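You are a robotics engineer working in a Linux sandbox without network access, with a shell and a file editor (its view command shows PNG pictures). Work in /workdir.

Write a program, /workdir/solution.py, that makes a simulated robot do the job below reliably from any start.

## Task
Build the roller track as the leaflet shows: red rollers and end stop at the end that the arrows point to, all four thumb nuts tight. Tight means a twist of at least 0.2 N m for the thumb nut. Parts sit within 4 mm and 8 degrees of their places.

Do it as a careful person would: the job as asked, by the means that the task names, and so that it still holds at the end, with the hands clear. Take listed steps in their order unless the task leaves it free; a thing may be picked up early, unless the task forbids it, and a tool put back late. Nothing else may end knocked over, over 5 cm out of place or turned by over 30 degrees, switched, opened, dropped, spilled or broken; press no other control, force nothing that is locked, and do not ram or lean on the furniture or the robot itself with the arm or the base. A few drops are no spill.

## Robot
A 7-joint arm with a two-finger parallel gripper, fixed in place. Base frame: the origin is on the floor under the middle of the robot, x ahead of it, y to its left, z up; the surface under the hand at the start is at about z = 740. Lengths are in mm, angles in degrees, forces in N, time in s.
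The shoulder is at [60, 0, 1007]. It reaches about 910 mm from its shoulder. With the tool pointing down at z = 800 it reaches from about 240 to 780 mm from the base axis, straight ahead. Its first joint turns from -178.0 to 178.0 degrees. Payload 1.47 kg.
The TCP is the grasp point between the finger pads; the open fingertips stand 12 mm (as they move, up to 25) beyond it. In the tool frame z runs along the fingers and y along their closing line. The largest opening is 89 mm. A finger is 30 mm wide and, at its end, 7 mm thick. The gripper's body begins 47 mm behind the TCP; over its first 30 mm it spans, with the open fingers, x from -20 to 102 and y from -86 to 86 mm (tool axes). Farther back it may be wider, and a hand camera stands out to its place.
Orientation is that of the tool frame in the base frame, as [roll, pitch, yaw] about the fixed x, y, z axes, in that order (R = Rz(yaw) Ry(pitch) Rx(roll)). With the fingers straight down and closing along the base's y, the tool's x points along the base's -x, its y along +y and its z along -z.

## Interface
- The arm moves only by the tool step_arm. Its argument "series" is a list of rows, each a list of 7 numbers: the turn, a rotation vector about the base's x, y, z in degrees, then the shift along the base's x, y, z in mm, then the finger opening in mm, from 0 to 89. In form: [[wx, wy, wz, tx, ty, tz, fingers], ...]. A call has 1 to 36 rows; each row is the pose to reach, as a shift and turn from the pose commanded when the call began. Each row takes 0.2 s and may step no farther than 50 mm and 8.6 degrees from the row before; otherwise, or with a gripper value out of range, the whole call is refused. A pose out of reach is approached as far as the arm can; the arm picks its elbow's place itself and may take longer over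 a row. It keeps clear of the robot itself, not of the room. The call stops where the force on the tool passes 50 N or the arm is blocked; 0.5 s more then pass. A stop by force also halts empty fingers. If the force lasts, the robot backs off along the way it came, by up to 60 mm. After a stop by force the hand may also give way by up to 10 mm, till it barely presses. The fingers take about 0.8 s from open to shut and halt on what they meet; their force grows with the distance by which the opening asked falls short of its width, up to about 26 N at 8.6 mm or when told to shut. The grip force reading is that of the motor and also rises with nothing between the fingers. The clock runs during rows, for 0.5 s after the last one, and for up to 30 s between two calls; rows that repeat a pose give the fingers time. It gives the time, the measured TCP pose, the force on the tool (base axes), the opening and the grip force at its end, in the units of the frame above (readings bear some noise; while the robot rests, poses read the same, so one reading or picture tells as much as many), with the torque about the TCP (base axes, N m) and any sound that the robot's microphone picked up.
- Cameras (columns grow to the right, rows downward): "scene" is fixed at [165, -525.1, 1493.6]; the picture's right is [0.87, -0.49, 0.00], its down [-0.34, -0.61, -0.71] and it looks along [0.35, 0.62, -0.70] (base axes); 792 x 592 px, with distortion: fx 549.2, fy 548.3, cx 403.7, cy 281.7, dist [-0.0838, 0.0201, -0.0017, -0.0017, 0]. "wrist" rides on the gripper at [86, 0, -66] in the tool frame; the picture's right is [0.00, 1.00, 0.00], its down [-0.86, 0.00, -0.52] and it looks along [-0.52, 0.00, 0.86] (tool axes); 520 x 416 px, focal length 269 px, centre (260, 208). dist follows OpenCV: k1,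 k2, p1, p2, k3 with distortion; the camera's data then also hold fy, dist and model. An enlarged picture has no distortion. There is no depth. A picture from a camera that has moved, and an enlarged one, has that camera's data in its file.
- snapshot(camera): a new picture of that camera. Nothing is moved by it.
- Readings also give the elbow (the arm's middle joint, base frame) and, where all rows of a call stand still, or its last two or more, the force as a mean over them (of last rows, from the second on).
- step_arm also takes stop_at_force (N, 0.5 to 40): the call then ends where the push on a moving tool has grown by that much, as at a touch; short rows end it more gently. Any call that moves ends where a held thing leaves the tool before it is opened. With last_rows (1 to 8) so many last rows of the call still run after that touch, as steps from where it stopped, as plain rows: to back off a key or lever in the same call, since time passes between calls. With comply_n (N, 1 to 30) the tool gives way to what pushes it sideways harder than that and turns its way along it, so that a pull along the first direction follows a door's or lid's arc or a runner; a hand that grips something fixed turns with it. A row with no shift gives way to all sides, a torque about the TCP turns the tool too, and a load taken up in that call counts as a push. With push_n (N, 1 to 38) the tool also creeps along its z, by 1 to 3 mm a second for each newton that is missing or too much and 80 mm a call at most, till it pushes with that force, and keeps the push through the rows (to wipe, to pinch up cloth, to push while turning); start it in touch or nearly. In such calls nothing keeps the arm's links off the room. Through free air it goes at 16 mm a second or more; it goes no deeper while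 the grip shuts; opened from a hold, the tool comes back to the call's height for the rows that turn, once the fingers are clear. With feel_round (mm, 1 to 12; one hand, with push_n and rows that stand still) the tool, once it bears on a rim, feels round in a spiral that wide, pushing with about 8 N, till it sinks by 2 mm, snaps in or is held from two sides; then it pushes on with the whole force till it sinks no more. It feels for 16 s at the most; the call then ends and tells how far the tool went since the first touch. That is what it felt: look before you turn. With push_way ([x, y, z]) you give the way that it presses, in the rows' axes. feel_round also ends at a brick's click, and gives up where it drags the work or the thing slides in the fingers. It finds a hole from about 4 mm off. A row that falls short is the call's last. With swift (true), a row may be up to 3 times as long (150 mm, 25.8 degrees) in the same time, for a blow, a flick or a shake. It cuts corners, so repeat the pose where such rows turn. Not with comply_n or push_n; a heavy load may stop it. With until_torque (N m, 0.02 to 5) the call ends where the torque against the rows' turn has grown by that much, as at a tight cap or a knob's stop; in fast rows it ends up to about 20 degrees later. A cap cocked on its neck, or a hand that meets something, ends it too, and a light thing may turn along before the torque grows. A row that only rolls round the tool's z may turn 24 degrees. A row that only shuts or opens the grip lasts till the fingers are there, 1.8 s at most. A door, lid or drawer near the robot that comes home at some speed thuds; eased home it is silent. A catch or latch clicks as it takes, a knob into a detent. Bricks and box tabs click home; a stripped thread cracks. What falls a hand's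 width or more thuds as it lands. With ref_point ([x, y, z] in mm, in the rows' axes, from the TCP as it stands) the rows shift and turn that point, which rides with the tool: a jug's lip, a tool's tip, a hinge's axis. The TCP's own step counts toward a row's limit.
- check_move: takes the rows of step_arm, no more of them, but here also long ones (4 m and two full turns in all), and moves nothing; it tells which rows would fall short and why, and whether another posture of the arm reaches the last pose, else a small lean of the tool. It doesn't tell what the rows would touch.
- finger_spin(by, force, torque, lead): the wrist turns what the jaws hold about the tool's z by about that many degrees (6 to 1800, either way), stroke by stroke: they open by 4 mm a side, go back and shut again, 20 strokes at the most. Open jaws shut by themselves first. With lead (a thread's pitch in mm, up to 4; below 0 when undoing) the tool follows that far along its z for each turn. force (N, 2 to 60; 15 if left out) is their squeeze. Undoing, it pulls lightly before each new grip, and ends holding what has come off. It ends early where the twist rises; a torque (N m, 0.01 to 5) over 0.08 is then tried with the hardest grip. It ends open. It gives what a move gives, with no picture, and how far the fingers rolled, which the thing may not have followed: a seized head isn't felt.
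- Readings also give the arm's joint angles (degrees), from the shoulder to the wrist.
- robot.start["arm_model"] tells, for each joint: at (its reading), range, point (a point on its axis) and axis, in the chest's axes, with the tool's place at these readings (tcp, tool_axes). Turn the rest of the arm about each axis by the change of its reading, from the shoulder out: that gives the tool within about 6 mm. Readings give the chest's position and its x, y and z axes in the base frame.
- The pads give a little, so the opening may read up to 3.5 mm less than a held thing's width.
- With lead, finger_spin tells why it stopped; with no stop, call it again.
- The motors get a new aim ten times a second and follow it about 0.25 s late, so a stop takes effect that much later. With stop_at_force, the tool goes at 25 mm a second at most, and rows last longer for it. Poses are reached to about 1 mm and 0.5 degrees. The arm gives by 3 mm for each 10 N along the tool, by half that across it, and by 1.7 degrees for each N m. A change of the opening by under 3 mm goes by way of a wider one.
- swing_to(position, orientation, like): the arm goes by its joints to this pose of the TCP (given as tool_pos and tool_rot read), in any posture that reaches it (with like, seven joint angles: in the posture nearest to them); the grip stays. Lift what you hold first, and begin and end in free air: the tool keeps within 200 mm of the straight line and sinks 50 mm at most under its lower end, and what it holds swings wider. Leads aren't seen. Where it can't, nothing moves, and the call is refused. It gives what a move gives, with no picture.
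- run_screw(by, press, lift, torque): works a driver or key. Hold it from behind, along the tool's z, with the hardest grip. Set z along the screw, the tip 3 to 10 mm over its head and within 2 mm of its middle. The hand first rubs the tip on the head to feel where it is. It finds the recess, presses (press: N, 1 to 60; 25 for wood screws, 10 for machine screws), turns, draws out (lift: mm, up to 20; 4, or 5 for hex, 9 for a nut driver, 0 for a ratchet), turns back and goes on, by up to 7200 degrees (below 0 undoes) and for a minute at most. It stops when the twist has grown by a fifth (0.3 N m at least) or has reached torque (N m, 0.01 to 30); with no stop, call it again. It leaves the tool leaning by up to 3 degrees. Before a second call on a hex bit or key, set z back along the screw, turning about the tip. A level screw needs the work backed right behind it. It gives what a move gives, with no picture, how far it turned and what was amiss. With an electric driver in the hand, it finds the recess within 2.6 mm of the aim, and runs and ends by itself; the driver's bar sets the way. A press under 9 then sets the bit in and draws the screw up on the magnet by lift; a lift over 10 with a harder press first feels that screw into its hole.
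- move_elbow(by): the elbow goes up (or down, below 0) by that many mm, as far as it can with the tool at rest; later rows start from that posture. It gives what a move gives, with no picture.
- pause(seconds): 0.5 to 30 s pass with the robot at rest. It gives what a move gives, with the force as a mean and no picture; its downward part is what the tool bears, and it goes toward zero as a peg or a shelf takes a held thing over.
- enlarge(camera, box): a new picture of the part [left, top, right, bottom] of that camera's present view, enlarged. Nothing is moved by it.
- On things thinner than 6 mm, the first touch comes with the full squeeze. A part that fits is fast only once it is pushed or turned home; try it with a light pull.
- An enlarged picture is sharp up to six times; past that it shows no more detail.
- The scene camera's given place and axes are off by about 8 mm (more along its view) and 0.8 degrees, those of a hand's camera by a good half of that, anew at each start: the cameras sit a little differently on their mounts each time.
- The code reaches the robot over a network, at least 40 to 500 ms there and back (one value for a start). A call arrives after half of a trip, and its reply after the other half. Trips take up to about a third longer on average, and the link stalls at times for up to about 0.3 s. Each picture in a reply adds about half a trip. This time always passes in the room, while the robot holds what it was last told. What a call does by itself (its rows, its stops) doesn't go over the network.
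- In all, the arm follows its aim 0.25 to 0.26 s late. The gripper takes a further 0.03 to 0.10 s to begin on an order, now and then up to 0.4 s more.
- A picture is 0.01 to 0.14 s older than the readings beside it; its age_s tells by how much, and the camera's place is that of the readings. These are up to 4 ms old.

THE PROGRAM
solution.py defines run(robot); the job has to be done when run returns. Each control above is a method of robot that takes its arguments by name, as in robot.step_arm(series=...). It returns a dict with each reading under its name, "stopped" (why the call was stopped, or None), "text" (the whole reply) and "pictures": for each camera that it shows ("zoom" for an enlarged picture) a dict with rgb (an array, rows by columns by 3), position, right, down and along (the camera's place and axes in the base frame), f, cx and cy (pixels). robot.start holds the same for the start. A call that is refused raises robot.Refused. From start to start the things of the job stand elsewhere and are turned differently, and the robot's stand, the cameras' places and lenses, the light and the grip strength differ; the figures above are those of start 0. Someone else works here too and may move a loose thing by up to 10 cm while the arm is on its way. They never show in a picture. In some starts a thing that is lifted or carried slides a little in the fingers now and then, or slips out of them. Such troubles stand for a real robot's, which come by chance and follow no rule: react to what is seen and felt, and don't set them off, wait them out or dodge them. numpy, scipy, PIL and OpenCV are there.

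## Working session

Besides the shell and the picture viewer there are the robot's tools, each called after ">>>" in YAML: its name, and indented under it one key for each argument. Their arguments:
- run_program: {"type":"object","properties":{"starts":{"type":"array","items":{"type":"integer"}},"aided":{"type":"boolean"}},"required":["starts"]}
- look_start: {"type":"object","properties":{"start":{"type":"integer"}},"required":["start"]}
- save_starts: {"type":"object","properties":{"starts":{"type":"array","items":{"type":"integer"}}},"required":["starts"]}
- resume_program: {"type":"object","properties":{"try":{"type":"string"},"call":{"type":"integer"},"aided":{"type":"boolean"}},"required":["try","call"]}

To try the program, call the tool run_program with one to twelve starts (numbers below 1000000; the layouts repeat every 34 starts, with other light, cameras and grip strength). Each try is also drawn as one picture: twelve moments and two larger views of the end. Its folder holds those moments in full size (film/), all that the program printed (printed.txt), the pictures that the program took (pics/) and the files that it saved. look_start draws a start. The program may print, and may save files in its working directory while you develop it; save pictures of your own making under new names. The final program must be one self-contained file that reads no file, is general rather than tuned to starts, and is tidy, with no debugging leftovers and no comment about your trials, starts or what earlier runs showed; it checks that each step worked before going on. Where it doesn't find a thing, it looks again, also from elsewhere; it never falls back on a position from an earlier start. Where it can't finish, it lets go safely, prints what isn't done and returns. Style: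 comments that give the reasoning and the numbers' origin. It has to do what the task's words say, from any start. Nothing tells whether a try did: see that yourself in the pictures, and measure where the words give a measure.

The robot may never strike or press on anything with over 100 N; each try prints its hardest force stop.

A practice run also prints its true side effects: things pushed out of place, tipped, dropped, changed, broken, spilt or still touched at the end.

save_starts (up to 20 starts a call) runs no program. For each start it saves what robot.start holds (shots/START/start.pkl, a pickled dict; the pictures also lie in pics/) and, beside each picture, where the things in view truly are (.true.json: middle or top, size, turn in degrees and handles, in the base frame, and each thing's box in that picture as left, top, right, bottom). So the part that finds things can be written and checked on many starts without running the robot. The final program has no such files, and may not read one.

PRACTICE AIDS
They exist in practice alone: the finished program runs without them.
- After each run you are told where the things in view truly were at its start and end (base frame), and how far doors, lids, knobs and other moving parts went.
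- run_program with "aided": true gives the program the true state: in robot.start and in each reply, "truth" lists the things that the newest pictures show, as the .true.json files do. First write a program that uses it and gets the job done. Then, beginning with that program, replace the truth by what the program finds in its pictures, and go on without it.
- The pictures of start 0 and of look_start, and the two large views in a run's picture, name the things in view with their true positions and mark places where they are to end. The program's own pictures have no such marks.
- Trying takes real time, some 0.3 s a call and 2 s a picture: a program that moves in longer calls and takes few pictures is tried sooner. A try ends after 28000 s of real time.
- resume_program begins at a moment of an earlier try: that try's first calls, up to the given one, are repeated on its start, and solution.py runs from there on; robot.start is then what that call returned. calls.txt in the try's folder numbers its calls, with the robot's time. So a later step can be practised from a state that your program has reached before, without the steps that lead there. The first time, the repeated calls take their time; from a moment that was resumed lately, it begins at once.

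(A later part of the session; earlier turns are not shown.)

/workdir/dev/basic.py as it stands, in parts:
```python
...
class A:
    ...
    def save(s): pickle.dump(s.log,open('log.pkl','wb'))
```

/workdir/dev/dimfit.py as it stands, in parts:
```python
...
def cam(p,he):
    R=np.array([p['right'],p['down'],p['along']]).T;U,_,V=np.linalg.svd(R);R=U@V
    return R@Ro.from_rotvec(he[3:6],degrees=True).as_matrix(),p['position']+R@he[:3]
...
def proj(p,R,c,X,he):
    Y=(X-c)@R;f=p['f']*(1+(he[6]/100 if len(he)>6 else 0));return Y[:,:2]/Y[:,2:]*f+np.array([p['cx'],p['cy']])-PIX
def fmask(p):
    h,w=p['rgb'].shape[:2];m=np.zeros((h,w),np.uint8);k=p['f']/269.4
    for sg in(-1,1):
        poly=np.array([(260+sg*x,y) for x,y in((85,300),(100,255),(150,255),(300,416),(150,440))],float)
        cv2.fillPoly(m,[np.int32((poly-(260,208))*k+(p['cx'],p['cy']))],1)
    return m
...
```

>>> run_program:
  starts: [1,3,6,9,12,18]
  aided: true

```text
start 1: the program ran to its end; ended at 26 s after 24 calls; force stops 0; side effects: none; picture: runs/005_start1/film.png
truly, at the start (base frame, mm): track base middle [708.0, -7.0, 772.0], turned -97.0 degrees; notched rail middle [669.0, 208.0, 755.0], turned -4.0 degrees; guide bar middle [615.0, 316.0, 753.0], turned 1.0 degrees; notched rail middle [637.0, 263.0, 755.0], turned -2.0 degrees; guide bar middle [638.0, 372.0, 753.0], turned 3.0 degrees; plain roller middle [499.0, -313.0, 759.0], turned 6.0 degrees; plain roller middle [541.0, -309.0, 759.0], turned 6.0 degrees; plain roller middle [625.0, -301.0, 759.0], turned 6.0 degrees; plain roller middle [667.0, -297.0, 759.0], turned 6.0 degrees; plain roller middle [750.0, -289.0, 759.0], turned 6.0 degrees; plain roller middle [792.0, -284.0, 759.0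], turned 6.0 degrees; brake roller middle [583.0, -305.0, 759.0], turned 6.0 degrees; brake roller middle [708.0, -293.0, 759.0], turned 6.0 degrees; end stop middle [514.0, -140.0, 750.0], turned -165.0 degrees; sensor bridge middle [578.0, -99.0, 765.0], turned 0.0 degrees; tray sensor middle [491.0, 28.0, 755.0], turned -138.0 degrees
truly, at the end (base frame, mm): track base middle [708.0, -7.0, 772.0], turned -97.0 degrees; notched rail middle [669.0, 208.0, 755.0], turned -4.0 degrees; guide bar middle [615.0, 316.0, 753.0], turned 1.0 degrees; notched rail middle [637.0, 263.0, 755.0], turned -2.0 degrees; guide bar middle [638.0, 372.0, 753.0], turned 3.0 degrees; plain roller middle [499.0, -313.0, 759.0], turned 6.0 degrees; plain roller middle [541.0, -309.0, 759.0], turned 6.0 degrees; plain roller middle [625.0, -301.0, 759.0], turned 6.0 degrees; plain roller middle [667.0, -297.0, 759.0], turned 6.0 degrees; plain roller middle [750.0, -289.0, 759.0], turned 6.0 degrees; plain roller middle [792.0, -284.0, 759.0], turned 6.0 degrees; brake roller middle [583.0, -305.0, 759.0], turned 6.0 degrees; brake roller middle [708.0, -293.0, 759.0], turned 6.0 degrees; end stop middle [514.0, -140.0, 750.0], turned -165.0 degrees; sensor bridge middle [578.0, -99.0, 765.0], turned 0.0 degrees; tray sensor middle [491.0, 28.0, 755.0], turned -138.0 degrees
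swing [ 42.   0.   0. 103. -25.  55.  52.] 3.6 [530.6, 330.2, 1108.9] [-179.9, -31.0, -0.1] F [0.1, -0.1, 0.4] None M [0.0, 0.0, -0.02] g 88.9 0.1 [33.1, 0.5, 8.6, 102.8, -24.7, 55.2, 52.2] None []
go 5.0 [530.7, 330.4, 1109.3] [-180.0, -31.0, 0.0] F [-0.1, -0.4, -0.3] [0.18, 0.01, -0.13] M [0.03, -0.01, -0.04] g 30.6 0.1 [33.1, 0.5, 8.7, 102.7, -24.8, 55.2, 52.2] None []
swing [  0. -24.   0. 130.   0.  44.  -0.] 7.6 [529.9, 0.2, 1108.8] [-179.8, -31.1, 0.0] F [-0.3, -0.8, 0.1] None M [0.0, 0.02, 0.03] g 30.6 0.0 [0.3, -24.4, -0.3, 129.5, 0.1, 43.8, -0.1] None []
swing [-42.   0.   0. 103.  25.  55. -52.] 9.7 [530.6, -330.9, 1109.0] [-180.0, -31.2, 0.1] F [0.0, 0.1, 0.4] None M [0.01, -0.05, 0.02] g 30.6 0.0 [-34.9, 0.6, -6.9, 102.7, 25.0, 55.2, -52.4] None []
swing [ 10.  41.   0.  58. -26.  86. 104.] 14.1 [707.4, 12.5, 981.4] [180.0, -26.0, -89.9] F [0.3, -0.1, -0.1] None M [-0.03, 0.01, 0.0] g 30.6 0.1 [11.9, 41.1, -2.8, 58.9, -23.9, 85.1, 102.7] None []
swing [ -5.  37.   0.  81.   4.  61. 103.] 16.0 [696.1, -39.6, 870.5] [180.0, 3.6, -109.6] F [0.3, -0.1, -0.2] None M [-0.04, 0.01, -0.01] g 30.6 0.0 [-6.9, 37.2, 3.1, 81.0, 1.9, 60.9, 104.2] None []
swing [ -0.  13.   0. 129.   4.   2.  -4.] 19.5 [654.9, -6.5, 904.0] [-179.9, -36.2, 0.1] F [-0.8, -0.2, -0.9] None M [-0.04, 0.02, 0.02] g 30.6 0.1 [-3.1, 12.8, 2.6, 129.2, 1.3, 1.8, -2.2] None []
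swing [   4.   37.    0.   82.   -4.   60. -104.] 22.8 [695.5, 26.9, 869.4] [-179.8, 3.7, 110.1] F [0.4, -0.4, -0.7] None M [0.0, 0.01, 0.02] g 30.6 0.1 [3.7, 37.0, -0.1, 81.5, -4.1, 60.8, -104.5] None []
swing [ -12.   42.    0.   57.   26.   87. -104.] 25.5 [708.2, -26.1, 981.3] [-179.9, -26.3, 89.9] F [-0.1, 0.2, -0.3] None M [-0.02, -0.02, 0.01] g 30.6 0.0 [-12.8, 42.5, 2.1, 56.5, 24.3, 86.8, -103.7] None []

start 3: the program ran to its end; ended at 41 s after 24 calls; force stops 0; side effects: none; picture: runs/005_start3/film.png
truly, at the start (base frame, mm): track base middle [649.0, 136.0, 772.0], turned 100.0 degrees; notched rail middle [397.0, 323.0, 755.0], turned -90.0 degrees; guide bar middle [588.0, 422.0, 753.0], turned -4.0 degrees; notched rail middle [624.0, 359.0, 755.0], turned -4.0 degrees; guide bar middle [640.0, 505.0, 753.0], turned -1.0 degrees; plain roller middle [463.0, -204.0, 759.0], turned 9.0 degrees; plain roller middle [504.0, -197.0, 759.0], turned 9.0 degrees; plain roller middle [587.0, -183.0, 759.0], turned 9.0 degrees; plain roller middle [628.0, -177.0, 759.0], turned 9.0 degrees; plain roller middle [711.0, -163.0, 759.0], turned 9.0 degrees; plain roller middle [753.0, -157.0, 759.0], turned 9.0 degrees; brake roller middle [546.0, -190.0, 759.0], turned 9.0 degrees; brake roller middle [670.0, -170.0, 759.0], turned 9.0 degrees; end stop middle [433.0, 17.0, 750.0], turned 175.0 degrees; sensor bridge middle [482.0, 16.0, 765.0], turned -1.0 degrees; tray sensor middle [489.0, 115.0, 755.0], turned -147.0 degrees
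truly, at the end (base frame, mm): track base middle [649.0, 136.0, 772.0], turned 100.0 degrees; notched rail middle [397.0, 323.0, 755.0], turned -90.0 degrees; guide bar middle [588.0, 422.0, 753.0], turned -4.0 degrees; notched rail middle [624.0, 359.0, 755.0], turned -4.0 degrees; guide bar middle [640.0, 505.0, 753.0], turned -1.0 degrees; plain roller middle [463.0, -204.0, 759.0], turned 9.0 degrees; plain roller middle [504.0, -197.0, 759.0], turned 9.0 degrees; plain roller middle [587.0, -183.0, 759.0], turned 9.0 degrees; plain roller middle [628.0, -177.0, 759.0], turned 9.0 degrees; plain roller middle [711.0, -163.0, 759.0], turned 9.0 degrees; plain roller middle [753.0, -157.0, 759.0], turned 9.0 degrees; brake roller middle [546.0, -190.0, 759.0], turned 9.0 degrees; brake roller middle [670.0, -170.0, 759.0], turned 9.0 degrees; end stop middle [433.0, 17.0, 750.0], turned 175.0 degrees; sensor bridge middle [482.0, 16.0, 765.0], turned -1.0 degrees; tray sensor middle [489.0, 115.0, 755.0], turned -147.0 degrees
swing [ 42.   0.   0. 103. -25.  55.  52.] 4.9 [530.2, 330.1, 1109.0] [180.0, -31.2, 0.0] F [-0.3, 1.1, -0.4] None M [-0.01, 0.0, -0.02] g 88.7 0.1 [34.5, 0.4, 7.2, 103.0, -24.9, 55.0, 52.2] None []
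go 6.8 [530.2, 330.0, 1108.9] [180.0, -31.2, 0.1] F [0.2, -0.1, -0.1] [-0.05, 0.0, 0.05] M [0.03, 0.01, -0.01] g 30.2 0.0 [34.5, 0.4, 7.2, 103.0, -24.9, 55.0, 52.1] None []
swing [  0. -24.   0. 130.   0.  44.   0.] 10.8 [530.4, -0.2, 1108.6] [-179.9, -31.0, -0.1] F [0.5, -0.6, -0.1] None M [0.0, 0.04, 0.03] g 30.2 0.1 [0.0, -24.3, 0.0, 129.5, 0.1, 43.8, -0.1] None []
swing [-42.   0.   0. 103.  25.  55. -52.] 14.7 [530.8, -328.7, 1108.5] [-179.9, -31.0, -0.2] F [-0.2, 0.4, 0.1] None M [-0.04, 0.01, -0.01] g 30.2 0.0 [-38.2, 0.4, -3.4, 102.9, 24.6, 55.1, -51.8] None []
swing [ 24.  37.   0.  64. -24.  90. 116.] 21.0 [649.7, 156.5, 981.0] [-179.7, -26.2, -90.1] F [0.5, -0.2, -0.1] None M [-0.04, 0.0, -0.01] g 30.2 0.1 [25.3, 37.6, -1.7, 63.6, -22.9, 89.8, 116.2] None []
swing [  9.  26.   0.  99.   4.  53. 117.] 25.0 [637.1, 103.1, 869.6] [-179.9, 3.9, -110.2] F [-0.2, 1.3, -0.4] None M [0.01, -0.01, -0.01] g 30.2 0.0 [7.5, 26.3, 1.9, 98.8, 3.1, 53.0, 117.5] None []
swing [ 11.   7.   0. 133. -53.   8.  61.] 29.9 [596.1, 136.3, 903.8] [179.9, -36.2, -0.2] F [0.0, 0.8, -0.8] None M [0.03, -0.01, -0.02] g 30.2 0.0 [11.6, 6.7, -0.7, 132.7, -53.4, 8.1, 62.2] None []
swing [ 18.  30.   0.  92.  -5.  58. -90.] 35.9 [636.9, 169.4, 869.8] [179.9, 3.7, 110.1] F [-0.2, 0.5, -0.1] None M [-0.01, 0.01, 0.0] g 30.2 0.0 [16.4, 30.3, 1.4, 92.0, -5.2, 57.6, -89.6] None []
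swing [  2.  24.   0.  87.  28.  71. -98.] 39.6 [649.6, 116.2, 981.2] [180.0, -26.1, 90.0] F [0.5, -1.5, 1.0] None M [0.06, 0.0, -0.05] g 30.2 0.2 [2.2, 23.9, -0.5, 86.5, 27.9, 71.1, -97.8] None []

start 6: the program ran to its end; ended at 27 s after 24 calls; force stops 0; side effects: none; picture: runs/005_start6/film.png
truly, at the start (base frame, mm): track base middle [602.0, -65.0, 772.0], turned -95.0 degrees; notched rail middle [536.0, 158.0, 755.0], turned -3.0 degrees; guide bar middle [506.0, 362.0, 753.0], turned 1.0 degrees; notched rail middle [576.0, 223.0, 755.0], turned -3.0 degrees; guide bar middle [629.0, 292.0, 753.0], turned -176.0 degrees; plain roller middle [443.0, -367.0, 759.0], turned 7.0 degrees; plain roller middle [485.0, -362.0, 759.0], turned 7.0 degrees; plain roller middle [569.0, -352.0, 759.0], turned 7.0 degrees; plain roller middle [610.0, -347.0, 759.0], turned 7.0 degrees; plain roller middle [694.0, -337.0, 759.0], turned 7.0 degrees; plain roller middle [735.0, -333.0, 759.0], turned 7.0 degrees; brake roller middle [527.0, -357.0, 759.0], turned 7.0 degrees; brake roller middle [652.0, -342.0, 759.0], turned 7.0 degrees; end stop middle [446.0, -198.0, 750.0], turned -42.0 degrees; sensor bridge middle [470.0, -64.0, 765.0], turned 3.0 degrees; tray sensor middle [378.0, -24.0, 755.0], turned 47.0 degrees
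truly, at the end (base frame, mm): track base middle [602.0, -65.0, 772.0], turned -95.0 degrees; notched rail middle [536.0, 158.0, 755.0], turned -3.0 degrees; guide bar middle [506.0, 362.0, 753.0], turned 1.0 degrees; notched rail middle [576.0, 223.0, 755.0], turned -3.0 degrees; guide bar middle [629.0, 292.0, 753.0], turned -176.0 degrees; plain roller middle [443.0, -367.0, 759.0], turned 7.0 degrees; plain roller middle [485.0, -362.0, 759.0], turned 7.0 degrees; plain roller middle [569.0, -352.0, 759.0], turned 7.0 degrees; plain roller middle [610.0, -347.0, 759.0], turned 7.0 degrees; plain roller middle [694.0, -337.0, 759.0], turned 7.0 degrees; plain roller middle [735.0, -333.0, 759.0], turned 7.0 degrees; brake roller middle [527.0, -357.0, 759.0], turned 7.0 degrees; brake roller middle [652.0, -342.0, 759.0], turned 7.0 degrees; end stop middle [446.0, -198.0, 750.0], turned -42.0 degrees; sensor bridge middle [470.0, -64.0, 765.0], turned 3.0 degrees; tray sensor middle [378.0, -24.0, 755.0], turned 47.0 degrees
swing [ 42.   0.   0. 103. -25.  55.  52.] 4.9 [530.4, 329.8, 1108.6] [180.0, -30.9, 0.2] F [-0.6, 0.5, -0.4] None M [-0.02, 0.02, 0.02] g 88.6 0.0 [49.8, 0.5, -8.2, 102.9, -24.5, 55.1, 51.8] None []
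go 6.4 [530.4, 329.6, 1108.5] [179.9, -30.9, 0.2] F [0.0, 0.2, -0.1] [-0.15, -0.02, 0.01] M [0.0, 0.01, -0.01] g 30.4 0.2 [49.8, 0.4, -8.2, 102.9, -24.5, 55.1, 51.7] None []
swing [  0. -24.   0. 130.  -0.  44.   0.] 8.8 [530.2, -0.0, 1108.3] [179.9, -31.2, 0.1] F [-0.8, 0.7, 0.4] None M [0.02, 0.02, -0.01] g 30.4 0.0 [0.2, -24.4, -0.2, 129.7, -0.1, 43.6, 0.0] None []
swing [-42.   0.   0. 103.  25.  55. -52.] 11.2 [530.5, -330.5, 1108.4] [-179.7, -31.0, -0.1] F [0.8, -0.5, 0.7] None M [0.0, -0.01, 0.01] g 30.4 0.0 [-35.2, 0.6, -6.6, 102.7, 25.0, 55.4, -52.2] None []
swing [  6.  15.   0.  99. -28.  71. 106.] 15.7 [602.3, -45.6, 981.0] [179.9, -26.2, -89.8] F [-0.3, 0.5, -0.4] None M [-0.01, -0.02, -0.02] g 30.4 0.1 [6.2, 15.0, -0.8, 98.5, -27.4, 71.5, 105.3] None []
swing [-12.  19.   0. 110.   5.  51.  95.] 17.7 [589.5, -98.0, 869.3] [179.8, 3.9, -109.9] F [-0.3, 1.3, 0.1] None M [0.01, 0.02, 0.0] g 30.4 0.0 [-10.0, 18.9, -1.9, 109.5, 5.7, 51.4, 94.4] None []
swing [ -1.  -3.   0. 146.  49.   1. -50.] 21.9 [548.5, -64.9, 904.7] [-180.0, -36.4, -0.2] F [0.5, 0.9, -0.5] None M [-0.01, 0.0, 0.0] g 30.4 0.2 [-7.3, -3.1, 6.3, 146.1, 51.4, 1.0, -51.9] None []
swing [  -2.   17.    0.  113.   -5.   49. -109.] 24.7 [589.9, -31.8, 870.1] [179.8, 3.7, 110.1] F [0.0, -0.1, 0.6] None M [0.01, -0.02, 0.03] g 30.4 0.1 [-2.7, 16.7, 0.4, 112.8, -4.5, 49.0, -109.5] None []
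swing [ -19.   21.    0.   89.   25.   80. -116.] 26.7 [602.1, -84.6, 980.9] [179.9, -25.8, 90.1] F [0.1, 0.4, -0.7] None M [-0.02, -0.03, -0.03] g 30.4 0.1 [-19.0, 20.5, 0.0, 89.7, 24.7, 79.6, -115.6] None []

start 9: the program ran to its end; ended at 30 s after 24 calls; force stops 0; side effects: none; picture: runs/005_start9/film.png
truly, at the start (base frame, mm): track base middle [522.0, -113.0, 772.0], turned -91.0 degrees; notched rail middle [500.0, 120.0, 755.0], turned 0.0 degrees; guide bar middle [472.0, 229.0, 753.0], turned 0.0 degrees; notched rail middle [520.0, 172.0, 755.0], turned -5.0 degrees; guide bar middle [492.0, 288.0, 753.0], turned 171.0 degrees; plain roller middle [386.0, -453.0, 759.0], turned 11.0 degrees; plain roller middle [427.0, -445.0, 759.0], turned 11.0 degrees; plain roller middle [510.0, -428.0, 759.0], turned 11.0 degrees; plain roller middle [551.0, -420.0, 759.0], turned 11.0 degrees; plain roller middle [633.0, -404.0, 759.0], turned 11.0 degrees; plain roller middle [675.0, -396.0, 759.0], turned 11.0 degrees; brake roller middle [469.0, -436.0, 759.0], turned 11.0 degrees; brake roller middle [592.0, -412.0, 759.0], turned 11.0 degrees; end stop middle [330.0, -205.0, 750.0], turned -6.0 degrees; sensor bridge middle [390.0, -245.0, 765.0], turned 6.0 degrees; tray sensor middle [650.0, -184.0, 755.0], turned -176.0 degrees
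truly, at the end (base frame, mm): track base middle [522.0, -113.0, 772.0], turned -91.0 degrees; notched rail middle [500.0, 120.0, 755.0], turned 0.0 degrees; guide bar middle [472.0, 229.0, 753.0], turned 0.0 degrees; notched rail middle [520.0, 172.0, 755.0], turned -5.0 degrees; guide bar middle [492.0, 288.0, 753.0], turned 171.0 degrees; plain roller middle [386.0, -453.0, 759.0], turned 11.0 degrees; plain roller middle [427.0, -445.0, 759.0], turned 11.0 degrees; plain roller middle [510.0, -428.0, 759.0], turned 11.0 degrees; plain roller middle [551.0, -420.0, 759.0], turned 11.0 degrees; plain roller middle [633.0, -404.0, 759.0], turned 11.0 degrees; plain roller middle [675.0, -396.0, 759.0], turned 11.0 degrees; brake roller middle [469.0, -436.0, 759.0], turned 11.0 degrees; brake roller middle [592.0, -412.0, 759.0], turned 11.0 degrees; end stop middle [330.0, -205.0, 750.0], turned -6.0 degrees; sensor bridge middle [390.0, -245.0, 765.0], turned 6.0 degrees; tray sensor middle [650.0, -184.0, 755.0], turned -176.0 degrees
swing [ 42.   0.   0. 103. -25.  55.  52.] 4.6 [530.5, 330.4, 1108.6] [179.9, -31.1, 0.0] F [-0.6, 0.2, -0.1] None M [0.01, 0.01, -0.03] g 88.9 0.0 [53.1, 0.5, -11.3, 102.8, -24.8, 55.1, 52.2] None []
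go 6.2 [530.4, 330.2, 1108.6] [179.9, -31.1, 0.1] F [-0.1, -0.6, 0.2] [-0.08, 0.11, -0.06] M [-0.01, 0.0, 0.0] g 29.6 0.0 [53.1, 0.5, -11.3, 102.9, -24.8, 55.1, 52.1] None []
swing [  0. -24.   0. 130.   0.  44.  -0.] 8.8 [529.7, 0.4, 1108.7] [179.9, -31.2, 0.2] F [-0.4, 0.0, 0.5] None M [-0.06, -0.01, -0.01] g 29.6 0.0 [0.3, -24.5, -0.2, 129.7, -0.3, 43.7, 0.1] None []
swing [-42.   0.   0. 103.  25.  55. -52.] 11.9 [531.3, -329.2, 1108.8] [-180.0, -31.2, 0.1] F [-1.0, 0.0, 0.6] None M [-0.02, -0.03, 0.01] g 29.6 0.0 [-35.5, 0.4, -6.2, 102.9, 25.0, 55.0, -52.4] None []
swing [ -0.  -1.   0. 118. -29.  65. 103.] 16.6 [521.9, -92.4, 981.4] [-179.9, -26.0, -89.8] F [-0.6, -0.7, 0.3] None M [0.01, -0.05, 0.02] g 29.6 0.2 [-13.8, -1.0, 13.8, 118.6, -28.7, 65.0, 102.7] None []
swing [-19.   8.   0. 125.   5.  48.  87.] 19.6 [510.3, -146.5, 869.6] [-180.0, 3.7, -110.0] F [0.3, 0.0, -0.1] None M [0.04, 0.02, 0.0] g 29.6 0.0 [-24.4, 7.9, 5.1, 124.6, 4.1, 47.5, 87.9] None []
swing [-10. -16.   0. 157.  60.   7. -68.] 24.3 [468.4, -113.0, 904.7] [-179.9, -36.4, -0.1] F [-0.3, -0.5, 0.2] None M [-0.02, 0.02, 0.03] g 29.6 0.0 [-6.4, -16.8, -3.8, 157.7, 58.1, 6.0, -66.6] None []
swing [  -9.    4.    0.  130.   -5.   44. -115.] 27.1 [510.4, -79.6, 869.9] [-179.8, 3.9, 110.3] F [0.0, 0.0, 0.2] None M [0.01, 0.02, -0.02] g 29.6 0.0 [-6.3, 4.1, -2.4, 129.8, -4.8, 44.5, -115.6] None []
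swing [ -27.   10.    0.  103.   23.   80. -124.] 29.4 [521.6, -132.5, 980.5] [180.0, -25.9, 90.1] F [-0.7, 0.3, 1.2] None M [-0.01, -0.04, 0.0] g 29.6 0.1 [-25.4, 9.9, -1.6, 103.6, 23.5, 79.9, -124.1] None []

start 12: the program ran to its end; ended at 23 s after 21 calls; force stops 0; side effects: none; picture: runs/005_start12/film.png
truly, at the start (base frame, mm): track base middle [731.0, 16.0, 772.0], turned -99.0 degrees; notched rail middle [649.0, 226.0, 755.0], turned 0.0 degrees; guide bar middle [638.0, 367.0, 753.0], turned 4.0 degrees; notched rail middle [642.0, 312.0, 755.0], turned 178.0 degrees; guide bar middle [659.0, 417.0, 753.0], turned 1.0 degrees; plain roller middle [500.0, -235.0, 759.0], turned 0.0 degrees; plain roller middle [542.0, -235.0, 759.0], turned 0.0 degrees; plain roller middle [626.0, -235.0, 759.0], turned 0.0 degrees; plain roller middle [668.0, -235.0, 759.0], turned 0.0 degrees; plain roller middle [752.0, -235.0, 759.0], turned 0.0 degrees; plain roller middle [794.0, -235.0, 759.0], turned 0.0 degrees; brake roller middle [584.0, -235.0, 759.0], turned 0.0 degrees; brake roller middle [710.0, -235.0, 759.0], turned 0.0 degrees; end stop middle [532.0, -59.0, 750.0], turned 54.0 degrees; sensor bridge middle [701.0, -337.0, 765.0], turned -113.0 degrees; tray sensor middle [580.0, 36.0, 755.0], turned -40.0 degrees
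truly, at the end (base frame, mm): track base middle [731.0, 16.0, 772.0], turned -99.0 degrees; notched rail middle [649.0, 226.0, 755.0], turned 0.0 degrees; guide bar middle [638.0, 367.0, 753.0], turned 4.0 degrees; notched rail middle [642.0, 312.0, 755.0], turned 178.0 degrees; guide bar middle [659.0, 417.0, 753.0], turned 1.0 degrees; plain roller middle [500.0, -235.0, 759.0], turned 0.0 degrees; plain roller middle [542.0, -235.0, 759.0], turned 0.0 degrees; plain roller middle [626.0, -235.0, 759.0], turned 0.0 degrees; plain roller middle [668.0, -235.0, 759.0], turned 0.0 degrees; plain roller middle [752.0, -235.0, 759.0], turned 0.0 degrees; plain roller middle [794.0, -235.0, 759.0], turned 0.0 degrees; brake roller middle [584.0, -235.0, 759.0], turned 0.0 degrees; brake roller middle [710.0, -235.0, 759.0], turned 0.0 degrees; end stop middle [532.0, -59.0, 750.0], turned 54.0 degrees; sensor bridge middle [701.0, -337.0, 765.0], turned -113.0 degrees; tray sensor middle [580.0, 36.0, 755.0], turned -40.0 degrees
swing [ 42.   0.   0. 103. -25.  55.  52.] 3.6 [530.5, 330.4, 1108.3] [179.8, -31.3, 0.3] F [0.9, -0.1, 0.8] None M [-0.03, 0.04, 0.03] g 88.6 0.0 [34.6, 0.4, 7.3, 103.1, -25.2, 54.9, 52.3] None []
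go 5.0 [530.5, 330.1, 1108.1] [179.9, -31.3, 0.2] F [0.4, 0.2, 0.1] [-0.1, -0.15, 0.0] M [-0.02, 0.01, 0.0] g 29.9 0.0 [34.5, 0.4, 7.3, 103.1, -25.1, 54.8, 52.3] None []
swing [  0. -24.   0. 130.   0.  44.  -0.] 7.2 [530.3, -0.1, 1108.6] [-179.7, -31.3, -0.2] F [0.1, -0.3, -0.4] None M [0.04, 0.03, 0.02] g 29.9 0.1 [0.0, -24.5, -0.1, 129.8, 0.3, 43.4, -0.1] None []
swing [-42.   0.   0. 103.  25.  55. -52.] 9.3 [530.4, -330.5, 1109.0] [179.9, -31.0, 0.0] F [0.3, -0.2, -0.2] None M [0.02, 0.0, 0.06] g 29.9 0.1 [-34.6, 0.5, -7.1, 102.7, 24.7, 55.2, -52.0] None []
no ik [731.          35.46327318 981.15124924]
swing [ -3.  42.   0.  73.   4.  64. 106.] 13.5 [718.9, -17.2, 869.8] [-179.9, 3.9, -109.9] F [0.0, -1.0, -0.2] None M [0.04, -0.01, 0.02] g 29.9 0.1 [-1.5, 41.9, -1.7, 73.2, 5.4, 63.8, 104.8] None []
swing [  1.  16.   0. 124.  -7.   4.   8.] 16.6 [677.2, 16.0, 904.5] [179.8, -36.4, 0.1] F [0.3, -0.7, -0.6] None M [0.0, 0.01, -0.02] g 29.9 0.1 [-0.4, 16.3, 0.9, 124.1, -10.0, 3.3, 10.1] None []
swing [   6.   43.    0.   72.   -4.   64. -103.] 19.9 [719.4, 49.5, 869.5] [180.0, 3.9, 109.9] F [0.4, 0.1, -0.8] None M [0.01, -0.05, 0.02] g 29.9 0.1 [4.6, 42.6, 1.3, 72.0, -5.2, 64.4, -102.1] None []
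swing [  -9.   50.    0.   45.   26.   90. -100.] 22.4 [730.8, -3.0, 980.9] [-179.8, -26.2, 90.1] F [0.4, 0.5, -0.1] None M [0.0, -0.02, 0.05] g 29.9 0.1 [-9.6, 50.2, 0.3, 43.7, 25.5, 90.9, -100.3] None []

start 18: the program ran to its end; ended at 23 s after 24 calls; force stops 0; side effects: none; picture: runs/005_start18/film.png
truly, at the start (base frame, mm): track base middle [614.0, 33.0, 772.0], turned -87.0 degrees; notched rail middle [572.0, 264.0, 755.0], turned -6.0 degrees; guide bar middle [565.0, 413.0, 753.0], turned 1.0 degrees; notched rail middle [559.0, 319.0, 755.0], turned 0.0 degrees; guide bar middle [524.0, 467.0, 753.0], turned -177.0 degrees; plain roller middle [491.0, -304.0, 759.0], turned 10.0 degrees; plain roller middle [532.0, -297.0, 759.0], turned 10.0 degrees; plain roller middle [615.0, -283.0, 759.0], turned 10.0 degrees; plain roller middle [657.0, -276.0, 759.0], turned 10.0 degrees; plain roller middle [739.0, -262.0, 759.0], turned 10.0 degrees; plain roller middle [781.0, -255.0, 759.0], turned 10.0 degrees; brake roller middle [574.0, -290.0, 759.0], turned 10.0 degrees; brake roller middle [698.0, -269.0, 759.0], turned 10.0 degrees; end stop middle [364.0, -89.0, 750.0], turned -18.0 degrees; sensor bridge middle [444.0, -94.0, 765.0], turned 168.0 degrees; tray sensor middle [501.0, 104.0, 755.0], turned -91.0 degrees
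truly, at the end (base frame, mm): track base middle [614.0, 33.0, 772.0], turned -87.0 degrees; notched rail middle [572.0, 264.0, 755.0], turned -6.0 degrees; guide bar middle [565.0, 413.0, 753.0], turned 1.0 degrees; notched rail middle [559.0, 319.0, 755.0], turned 0.0 degrees; guide bar middle [524.0, 467.0, 753.0], turned -177.0 degrees; plain roller middle [491.0, -304.0, 759.0], turned 10.0 degrees; plain roller middle [532.0, -297.0, 759.0], turned 10.0 degrees; plain roller middle [615.0, -283.0, 759.0], turned 10.0 degrees; plain roller middle [657.0, -276.0, 759.0], turned 10.0 degrees; plain roller middle [739.0, -262.0, 759.0], turned 10.0 degrees; plain roller middle [781.0, -255.0, 759.0], turned 10.0 degrees; brake roller middle [574.0, -290.0, 759.0], turned 10.0 degrees; brake roller middle [698.0, -269.0, 759.0], turned 10.0 degrees; end stop middle [364.0, -89.0, 750.0], turned -18.0 degrees; sensor bridge middle [444.0, -94.0, 765.0], turned 168.0 degrees; tray sensor middle [501.0, 104.0, 755.0], turned -91.0 degrees
swing [ 42.   0.   0. 103. -25.  55.  52.] 4.7 [530.1, 329.9, 1108.1] [-179.9, -31.1, 0.1] F [-0.4, -0.3, -0.1] None M [0.03, -0.03, -0.02] g 88.8 0.1 [49.7, 0.3, -8.1, 103.2, -24.6, 54.7, 52.0] None []
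go 6.0 [530.2, 329.6, 1108.2] [-179.8, -31.1, 0.1] F [0.6, -0.2, 0.5] [0.16, 0.12, 0.06] M [-0.04, -0.02, 0.02] g 29.6 0.1 [49.7, 0.3, -8.1, 103.2, -24.6, 54.7, 51.9] None []
swing [  0. -24.   0. 130.  -0.  44.   0.] 8.2 [530.2, 0.1, 1108.4] [-179.7, -31.0, -0.1] F [0.4, 0.4, -0.4] None M [-0.01, 0.04, 0.01] g 29.6 0.1 [0.4, -24.3, -0.4, 129.5, 0.1, 43.8, -0.1] None []
swing [-42.   0.   0. 103.  25.  55. -52.] 10.1 [530.2, -330.6, 1109.5] [-179.8, -31.1, -0.2] F [0.0, -1.0, 0.8] None M [0.01, 0.02, 0.02] g 29.6 0.0 [-35.5, 0.5, -6.3, 102.7, 24.9, 55.2, -52.1] None []
swing [ 16.  21.   0.  89. -26.  78. 113.] 14.3 [614.3, 52.5, 980.9] [179.8, -26.2, -89.9] F [-0.3, 0.4, 1.3] None M [-0.01, 0.01, -0.04] g 29.6 0.1 [16.4, 21.2, -1.0, 89.0, -25.3, 78.5, 112.4] None []
swing [ -1.  19.   0. 110.   5.  50. 106.] 15.8 [601.6, -0.5, 869.5] [179.9, 3.7, -109.9] F [0.4, -0.3, 0.9] None M [0.01, -0.03, -0.03] g 29.6 0.0 [-0.2, 18.9, -1.1, 109.6, 5.0, 50.6, 105.5] None []
swing [ -1.  -2.   0. 147. -32.  -1.  31.] 18.2 [561.1, 32.6, 904.5] [-179.9, -36.2, 0.1] F [0.4, -0.3, 0.8] None M [0.02, 0.0, 0.01] g 29.6 0.1 [-1.6, -1.9, 0.5, 147.1, -30.6, -1.6, 29.6] None []
swing [  8.  20.   0. 108.  -5.  51. -99.] 21.6 [601.3, 66.2, 869.8] [179.9, 3.7, 109.9] F [-0.3, 0.4, -0.1] None M [0.02, -0.01, -0.03] g 29.6 0.1 [6.8, 19.8, 1.5, 108.3, -5.2, 51.3, -98.5] None []
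swing [  -9.   18.    0.   94.   27.   74. -108.] 23.2 [614.5, 13.8, 981.4] [-180.0, -26.0, 90.2] F [1.1, -0.2, 0.0] None M [-0.02, 0.04, -0.01] g 29.6 0.0 [-10.4, 18.2, 2.0, 93.8, 26.2, 74.0, -107.3] None []
```

```bash
cd /workdir; ls runs; cut -c1-230 runs/*_start9/printed.txt
```

```text
001_start0
003_start0
004_start0
005_start1
005_start12
005_start18
005_start3
005_start6
005_start9
swing [ 42.   0.   0. 103. -25.  55.  52.] 4.6 [530.5, 330.4, 1108.6] [179.9, -31.1, 0.0] F [-0.6, 0.2, -0.1] None M [0.01, 0.01, -0.03] g 88.9 0.0 [53.1, 0.5, -11.3, 102.8, -24.8, 55.1, 52.2] None []
go 6.2 [530.4, 330.2, 1108.6] [179.9, -31.1, 0.1] F [-0.1, -0.6, 0.2] [-0.08, 0.11, -0.06] M [-0.01, 0.0, 0.0] g 29.6 0.0 [53.1, 0.5, -11.3, 102.9, -24.8, 55.1, 52.1] None []
swing [  0. -24.   0. 130.   0.  44.  -0.] 8.8 [529.7, 0.4, 1108.7] [179.9, -31.2, 0.2] F [-0.4, 0.0, 0.5] None M [-0.06, -0.01, -0.01] g 29.6 0.0 [0.3, -24.5, -0.2, 129.7, -0.3, 43.7, 0.1] None []
swing [-42.   0.   0. 103.  25.  55. -52.] 11.9 [531.3, -329.2, 1108.8] [-180.0, -31.2, 0.1] F [-1.0, 0.0, 0.6] None M [-0.02, -0.03, 0.01] g 29.6 0.0 [-35.5, 0.4, -6.2, 102.9, 25.0, 55.0, -52.4] None []
swing [ -0.  -1.   0. 118. -29.  65. 103.] 16.6 [521.9, -92.4, 981.4] [-179.9, -26.0, -89.8] F [-0.6, -0.7, 0.3] None M [0.01, -0.05, 0.02] g 29.6 0.2 [-13.8, -1.0, 13.8, 118.6, -28.7, 65.0, 102.7] None []
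swing [-19.   8.   0. 125.   5.  48.  87.] 19.6 [510.3, -146.5, 869.6] [-180.0, 3.7, -110.0] F [0.3, 0.0, -0.1] None M [0.04, 0.02, 0.0] g 29.6 0.0 [-24.4, 7.9, 5.1, 124.6, 4.1, 47.5, 87.9] None []
swing [-10. -16.   0. 157.  60.   7. -68.] 24.3 [468.4, -113.0, 904.7] [-179.9, -36.4, -0.1] F [-0.3, -0.5, 0.2] None M [-0.02, 0.02, 0.03] g 29.6 0.0 [-6.4, -16.8, -3.8, 157.7, 58.1, 6.0, -66.6] None []
swing [  -9.    4.    0.  130.   -5.   44. -115.] 27.1 [510.4, -79.6, 869.9] [-179.8, 3.9, 110.3] F [0.0, 0.0, 0.2] None M [0.01, 0.02, -0.02] g 29.6 0.0 [-6.3, 4.1, -2.4, 129.8, -4.8, 44.5, -115.6] None []
swing [ -27.   10.    0.  103.   23.   80. -124.] 29.4 [521.6, -132.5, 980.5] [180.0, -25.9, 90.1] F [-0.7, 0.3, 1.2] None M [-0.01, -0.04, 0.0] g 29.6 0.1 [-25.4, 9.9, -1.6, 103.6, 23.5, 79.9, -124.1] None []
```

```bash
cd /workdir
python3 - <<'EOF'
import pickle,numpy as np
from PIL import Image
W=Image.new('RGB',(520*3,416*3))
for r,s in enumerate((3,9,18)):
    L=pickle.load(open(f'runs/005_start{s}/log.pkl','rb'))
    for j in range(3): W.paste(Image.fromarray(L[j]['rgb']),(j*520,r*416))
W.save('/tmp/z.png')
EOF
```

```text
(no output)
```

View /tmp/z.png

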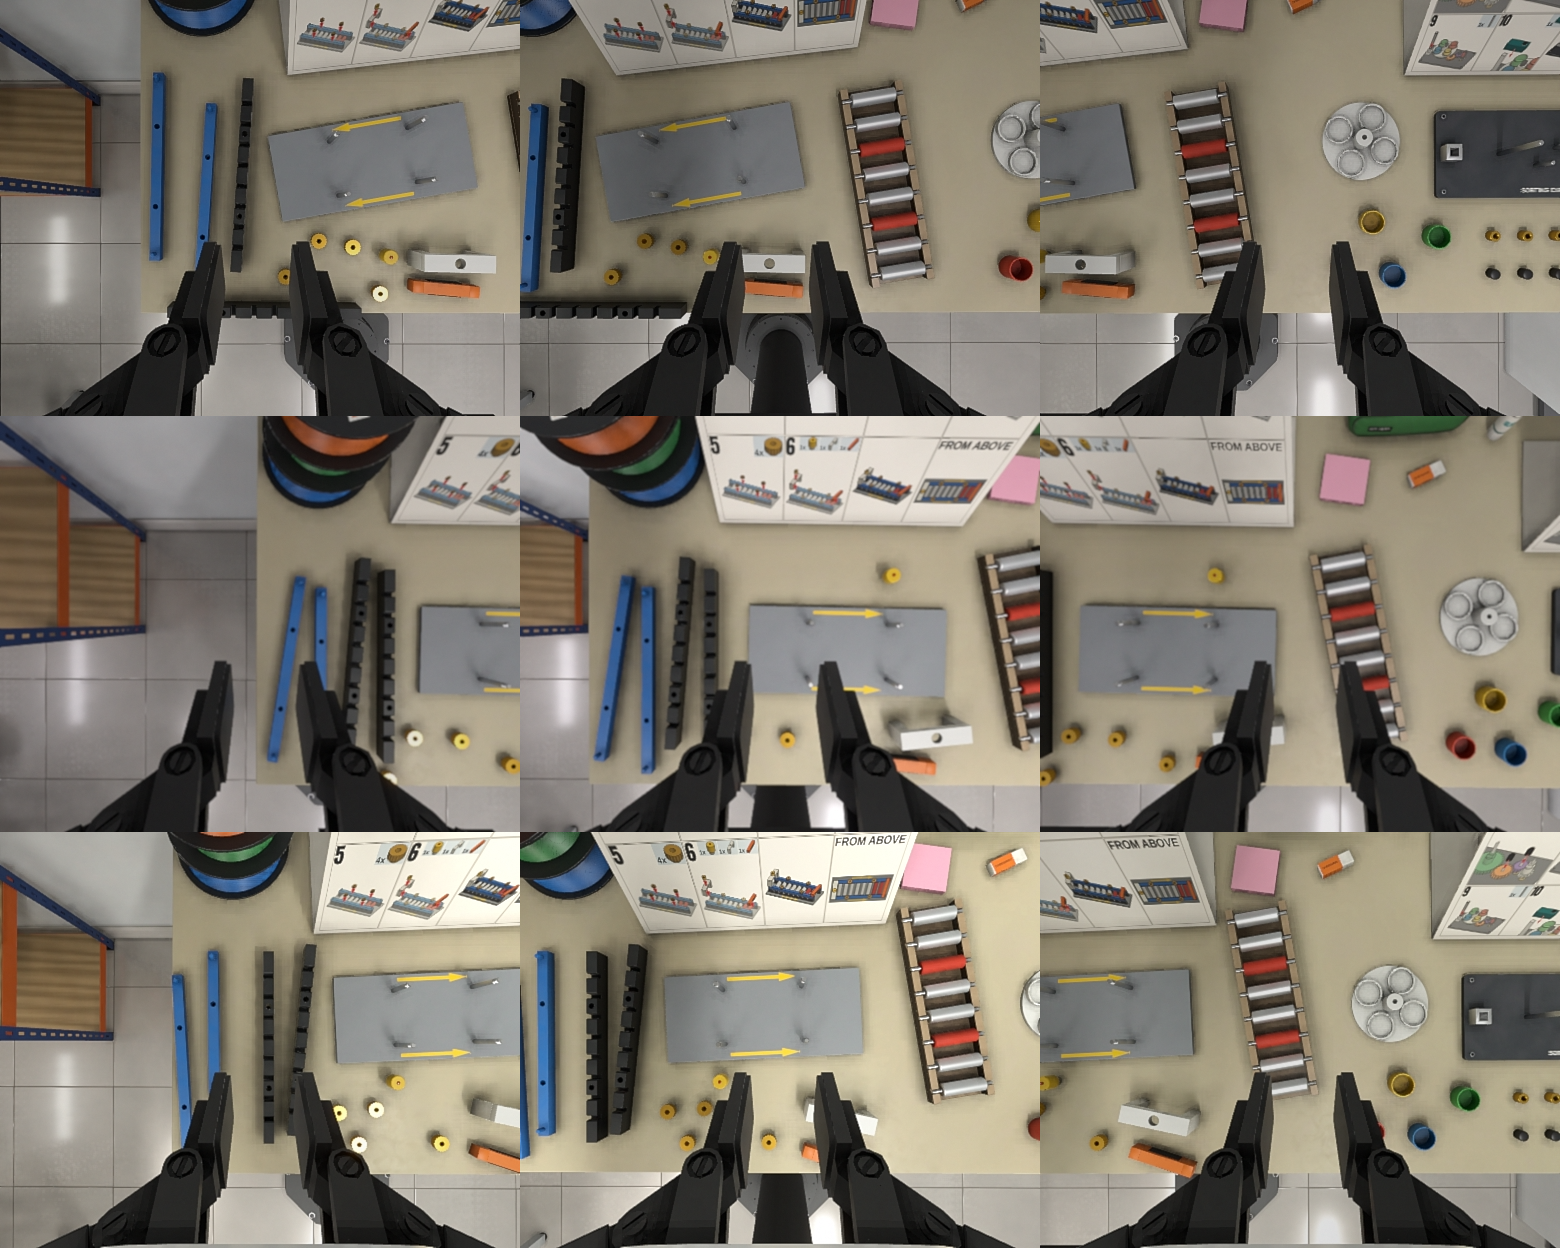

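```bash
cd /workdir; cat > /tmp/t5.py <<'EOF'
import sys; sys.path[:0]=['/workdir/dev']
from dimfit import *
import json,collections
S=collections.defaultdict(list)
sets=[(pickle.load(open(f'/workdir/runs/005_start{s}/log.pkl','rb'))) for s in (1,3,6,9,12,18)]
sets=[(L[:3],L[-1]) for L in sets]
for i in range(20): sets.append(([pickle.load(open(f'/workdir/shots/{i}/start.pkl','rb'))['pictures']['wrist']],json.load(open(f'/workdir/shots/{i}/pics/000_wrist.true.json'))['things']))
off={'track base':(0,0,-22),'notched rail':(0,0,12),'guide bar':(0,0,0),'plain roller':(0,0,0),'brake roller':(0,0,0),'end stop':(0,0,8),'sensor bridge':(0,25,24),'tray sensor':(0,0,6)}
for V,T in sets:
    b=[t for t in T if t['name']=='track base']
    if not b: continue
    for p in V:
        R,c=cam(p,np.zeros(6));m=fmask(p)
        def col(X):
            uv=proj(p,R,c,np.atleast_2d(X),np.zeros(6)).round().astype(int);ok=(uv>2).all(1)&(uv<(517,270)).all(1)
            return p['rgb'][uv[ok,1],uv[ok,0]].astype(float)
        g=np.mgrid[-200:100:8,-300:300:8].reshape(2,-1).T+b[0]['centre'][:2];C=col(np.c_[g,np.full(len(g),740)])
        if len(C)<500: continue
        C=C[(C[:,1]>C[:,2]*1.08)&(C[:,0]<C[:,1]*1.3)];tab=np.median(C,0);S['table'].append(tab)
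        for t in T:
            a=np.radians(t['yaw']);o=off[t['name']];C=col(np.array(t['centre'])+(-o[1]*np.sin(a),o[1]*np.cos(a),o[2]))
            if len(C):
                n=(C[0]+8)/(tab+8);S[t['name']].append([n.mean(),np.log(n[0]/n[1]),np.log(n[1]/n[2])])
for k,v in S.items(): print(k,len(v),np.percentile(v,[2,10,50,90,98],axis=0).T.round(2).tolist())
EOF
python3 /tmp/t5.py
```

```text
Traceback (most recent call last):
  File "/tmp/t5.py", line 21, in <module>
    a=np.radians(t['yaw']);o=off[t['name']];C=col(np.array(t['centre'])+(-o[1]*np.sin(a),o[1]*np.cos(a),o[2]))
                             ~~~^^^^^^^^^^^
KeyError: 'thumb nut'
```

```bash
cd /workdir; sed -i "s/^off={/off={'thumb nut':(0,8,7),/" /tmp/t5.py; python3 /tmp/t5.py; cat shots/*/pics/*.true.json | grep -o '{"name": "thumb nut[^}]*}' | head -3;  cat shots/*/pics/*.true.json | grep -o '"name": "[^"]*"' | sort | uniq -c
```

```text
table 38 [[116.22, 121.1, 147.5, 169.3, 179.72], [109.22, 115.4, 140.0, 159.0, 167.24], [87.96, 93.4, 114.0, 130.3, 139.94]]
track base 30 [[0.64, 0.8, 0.99, 1.09, 1.12], [-0.1, -0.09, -0.08, -0.07, -0.06], [-0.23, -0.22, -0.21, -0.19, -0.18]]
notched rail 45 [[0.22, 0.3, 0.38, 0.48, 0.61], [-0.11, -0.1, -0.07, -0.04, -0.03], [-0.23, -0.21, -0.19, -0.14, -0.03]]
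guide bar 37 [[0.5, 0.69, 0.8, 0.92, 0.97], [-0.77, -0.74, -0.65, -0.36, -0.06], [-0.68, -0.67, -0.63, -0.51, -0.13]]
tray sensor 28 [[0.51, 0.8, 0.98, 1.15, 1.21], [0.09, 0.11, 0.12, 0.18, 0.56], [0.46, 0.52, 0.84, 1.06, 1.11]]
plain roller 115 [[0.33, 0.87, 1.19, 1.71, 1.85], [-0.08, -0.07, -0.06, 0.03, 0.09], [-0.21, -0.2, -0.18, -0.15, -0.07]]
brake roller 41 [[0.39, 0.48, 0.66, 0.79, 0.8], [0.27, 0.78, 0.9, 0.95, 0.96], [-0.03, -0.01, 0.02, 0.05, 0.06]]
end stop 20 [[0.72, 0.8, 0.89, 0.96, 1.11], [0.44, 0.48, 0.53, 0.56, 0.56], [0.27, 0.39, 0.52, 0.6, 0.61]]
sensor bridge 22 [[1.22, 1.28, 1.45, 1.61, 1.65], [-0.07, -0.06, -0.06, -0.05, -0.05], [-0.18, -0.18, -0.16, -0.14, -0.14]]
thumb nut 9 [[0.52, 0.55, 0.86, 1.15, 1.42], [-0.01, -0.01, 0.11, 0.19, 0.2], [-0.02, 0.01, 0.28, 0.77, 0.81]]
     80 "name": "brake roller"
     40 "name": "end stop"
     80 "name": "guide bar"
     80 "name": "notched rail"
    240 "name": "plain roller"
     40 "name": "sensor bridge"
     40 "name": "track base"
     40 "name": "tray sensor"
```

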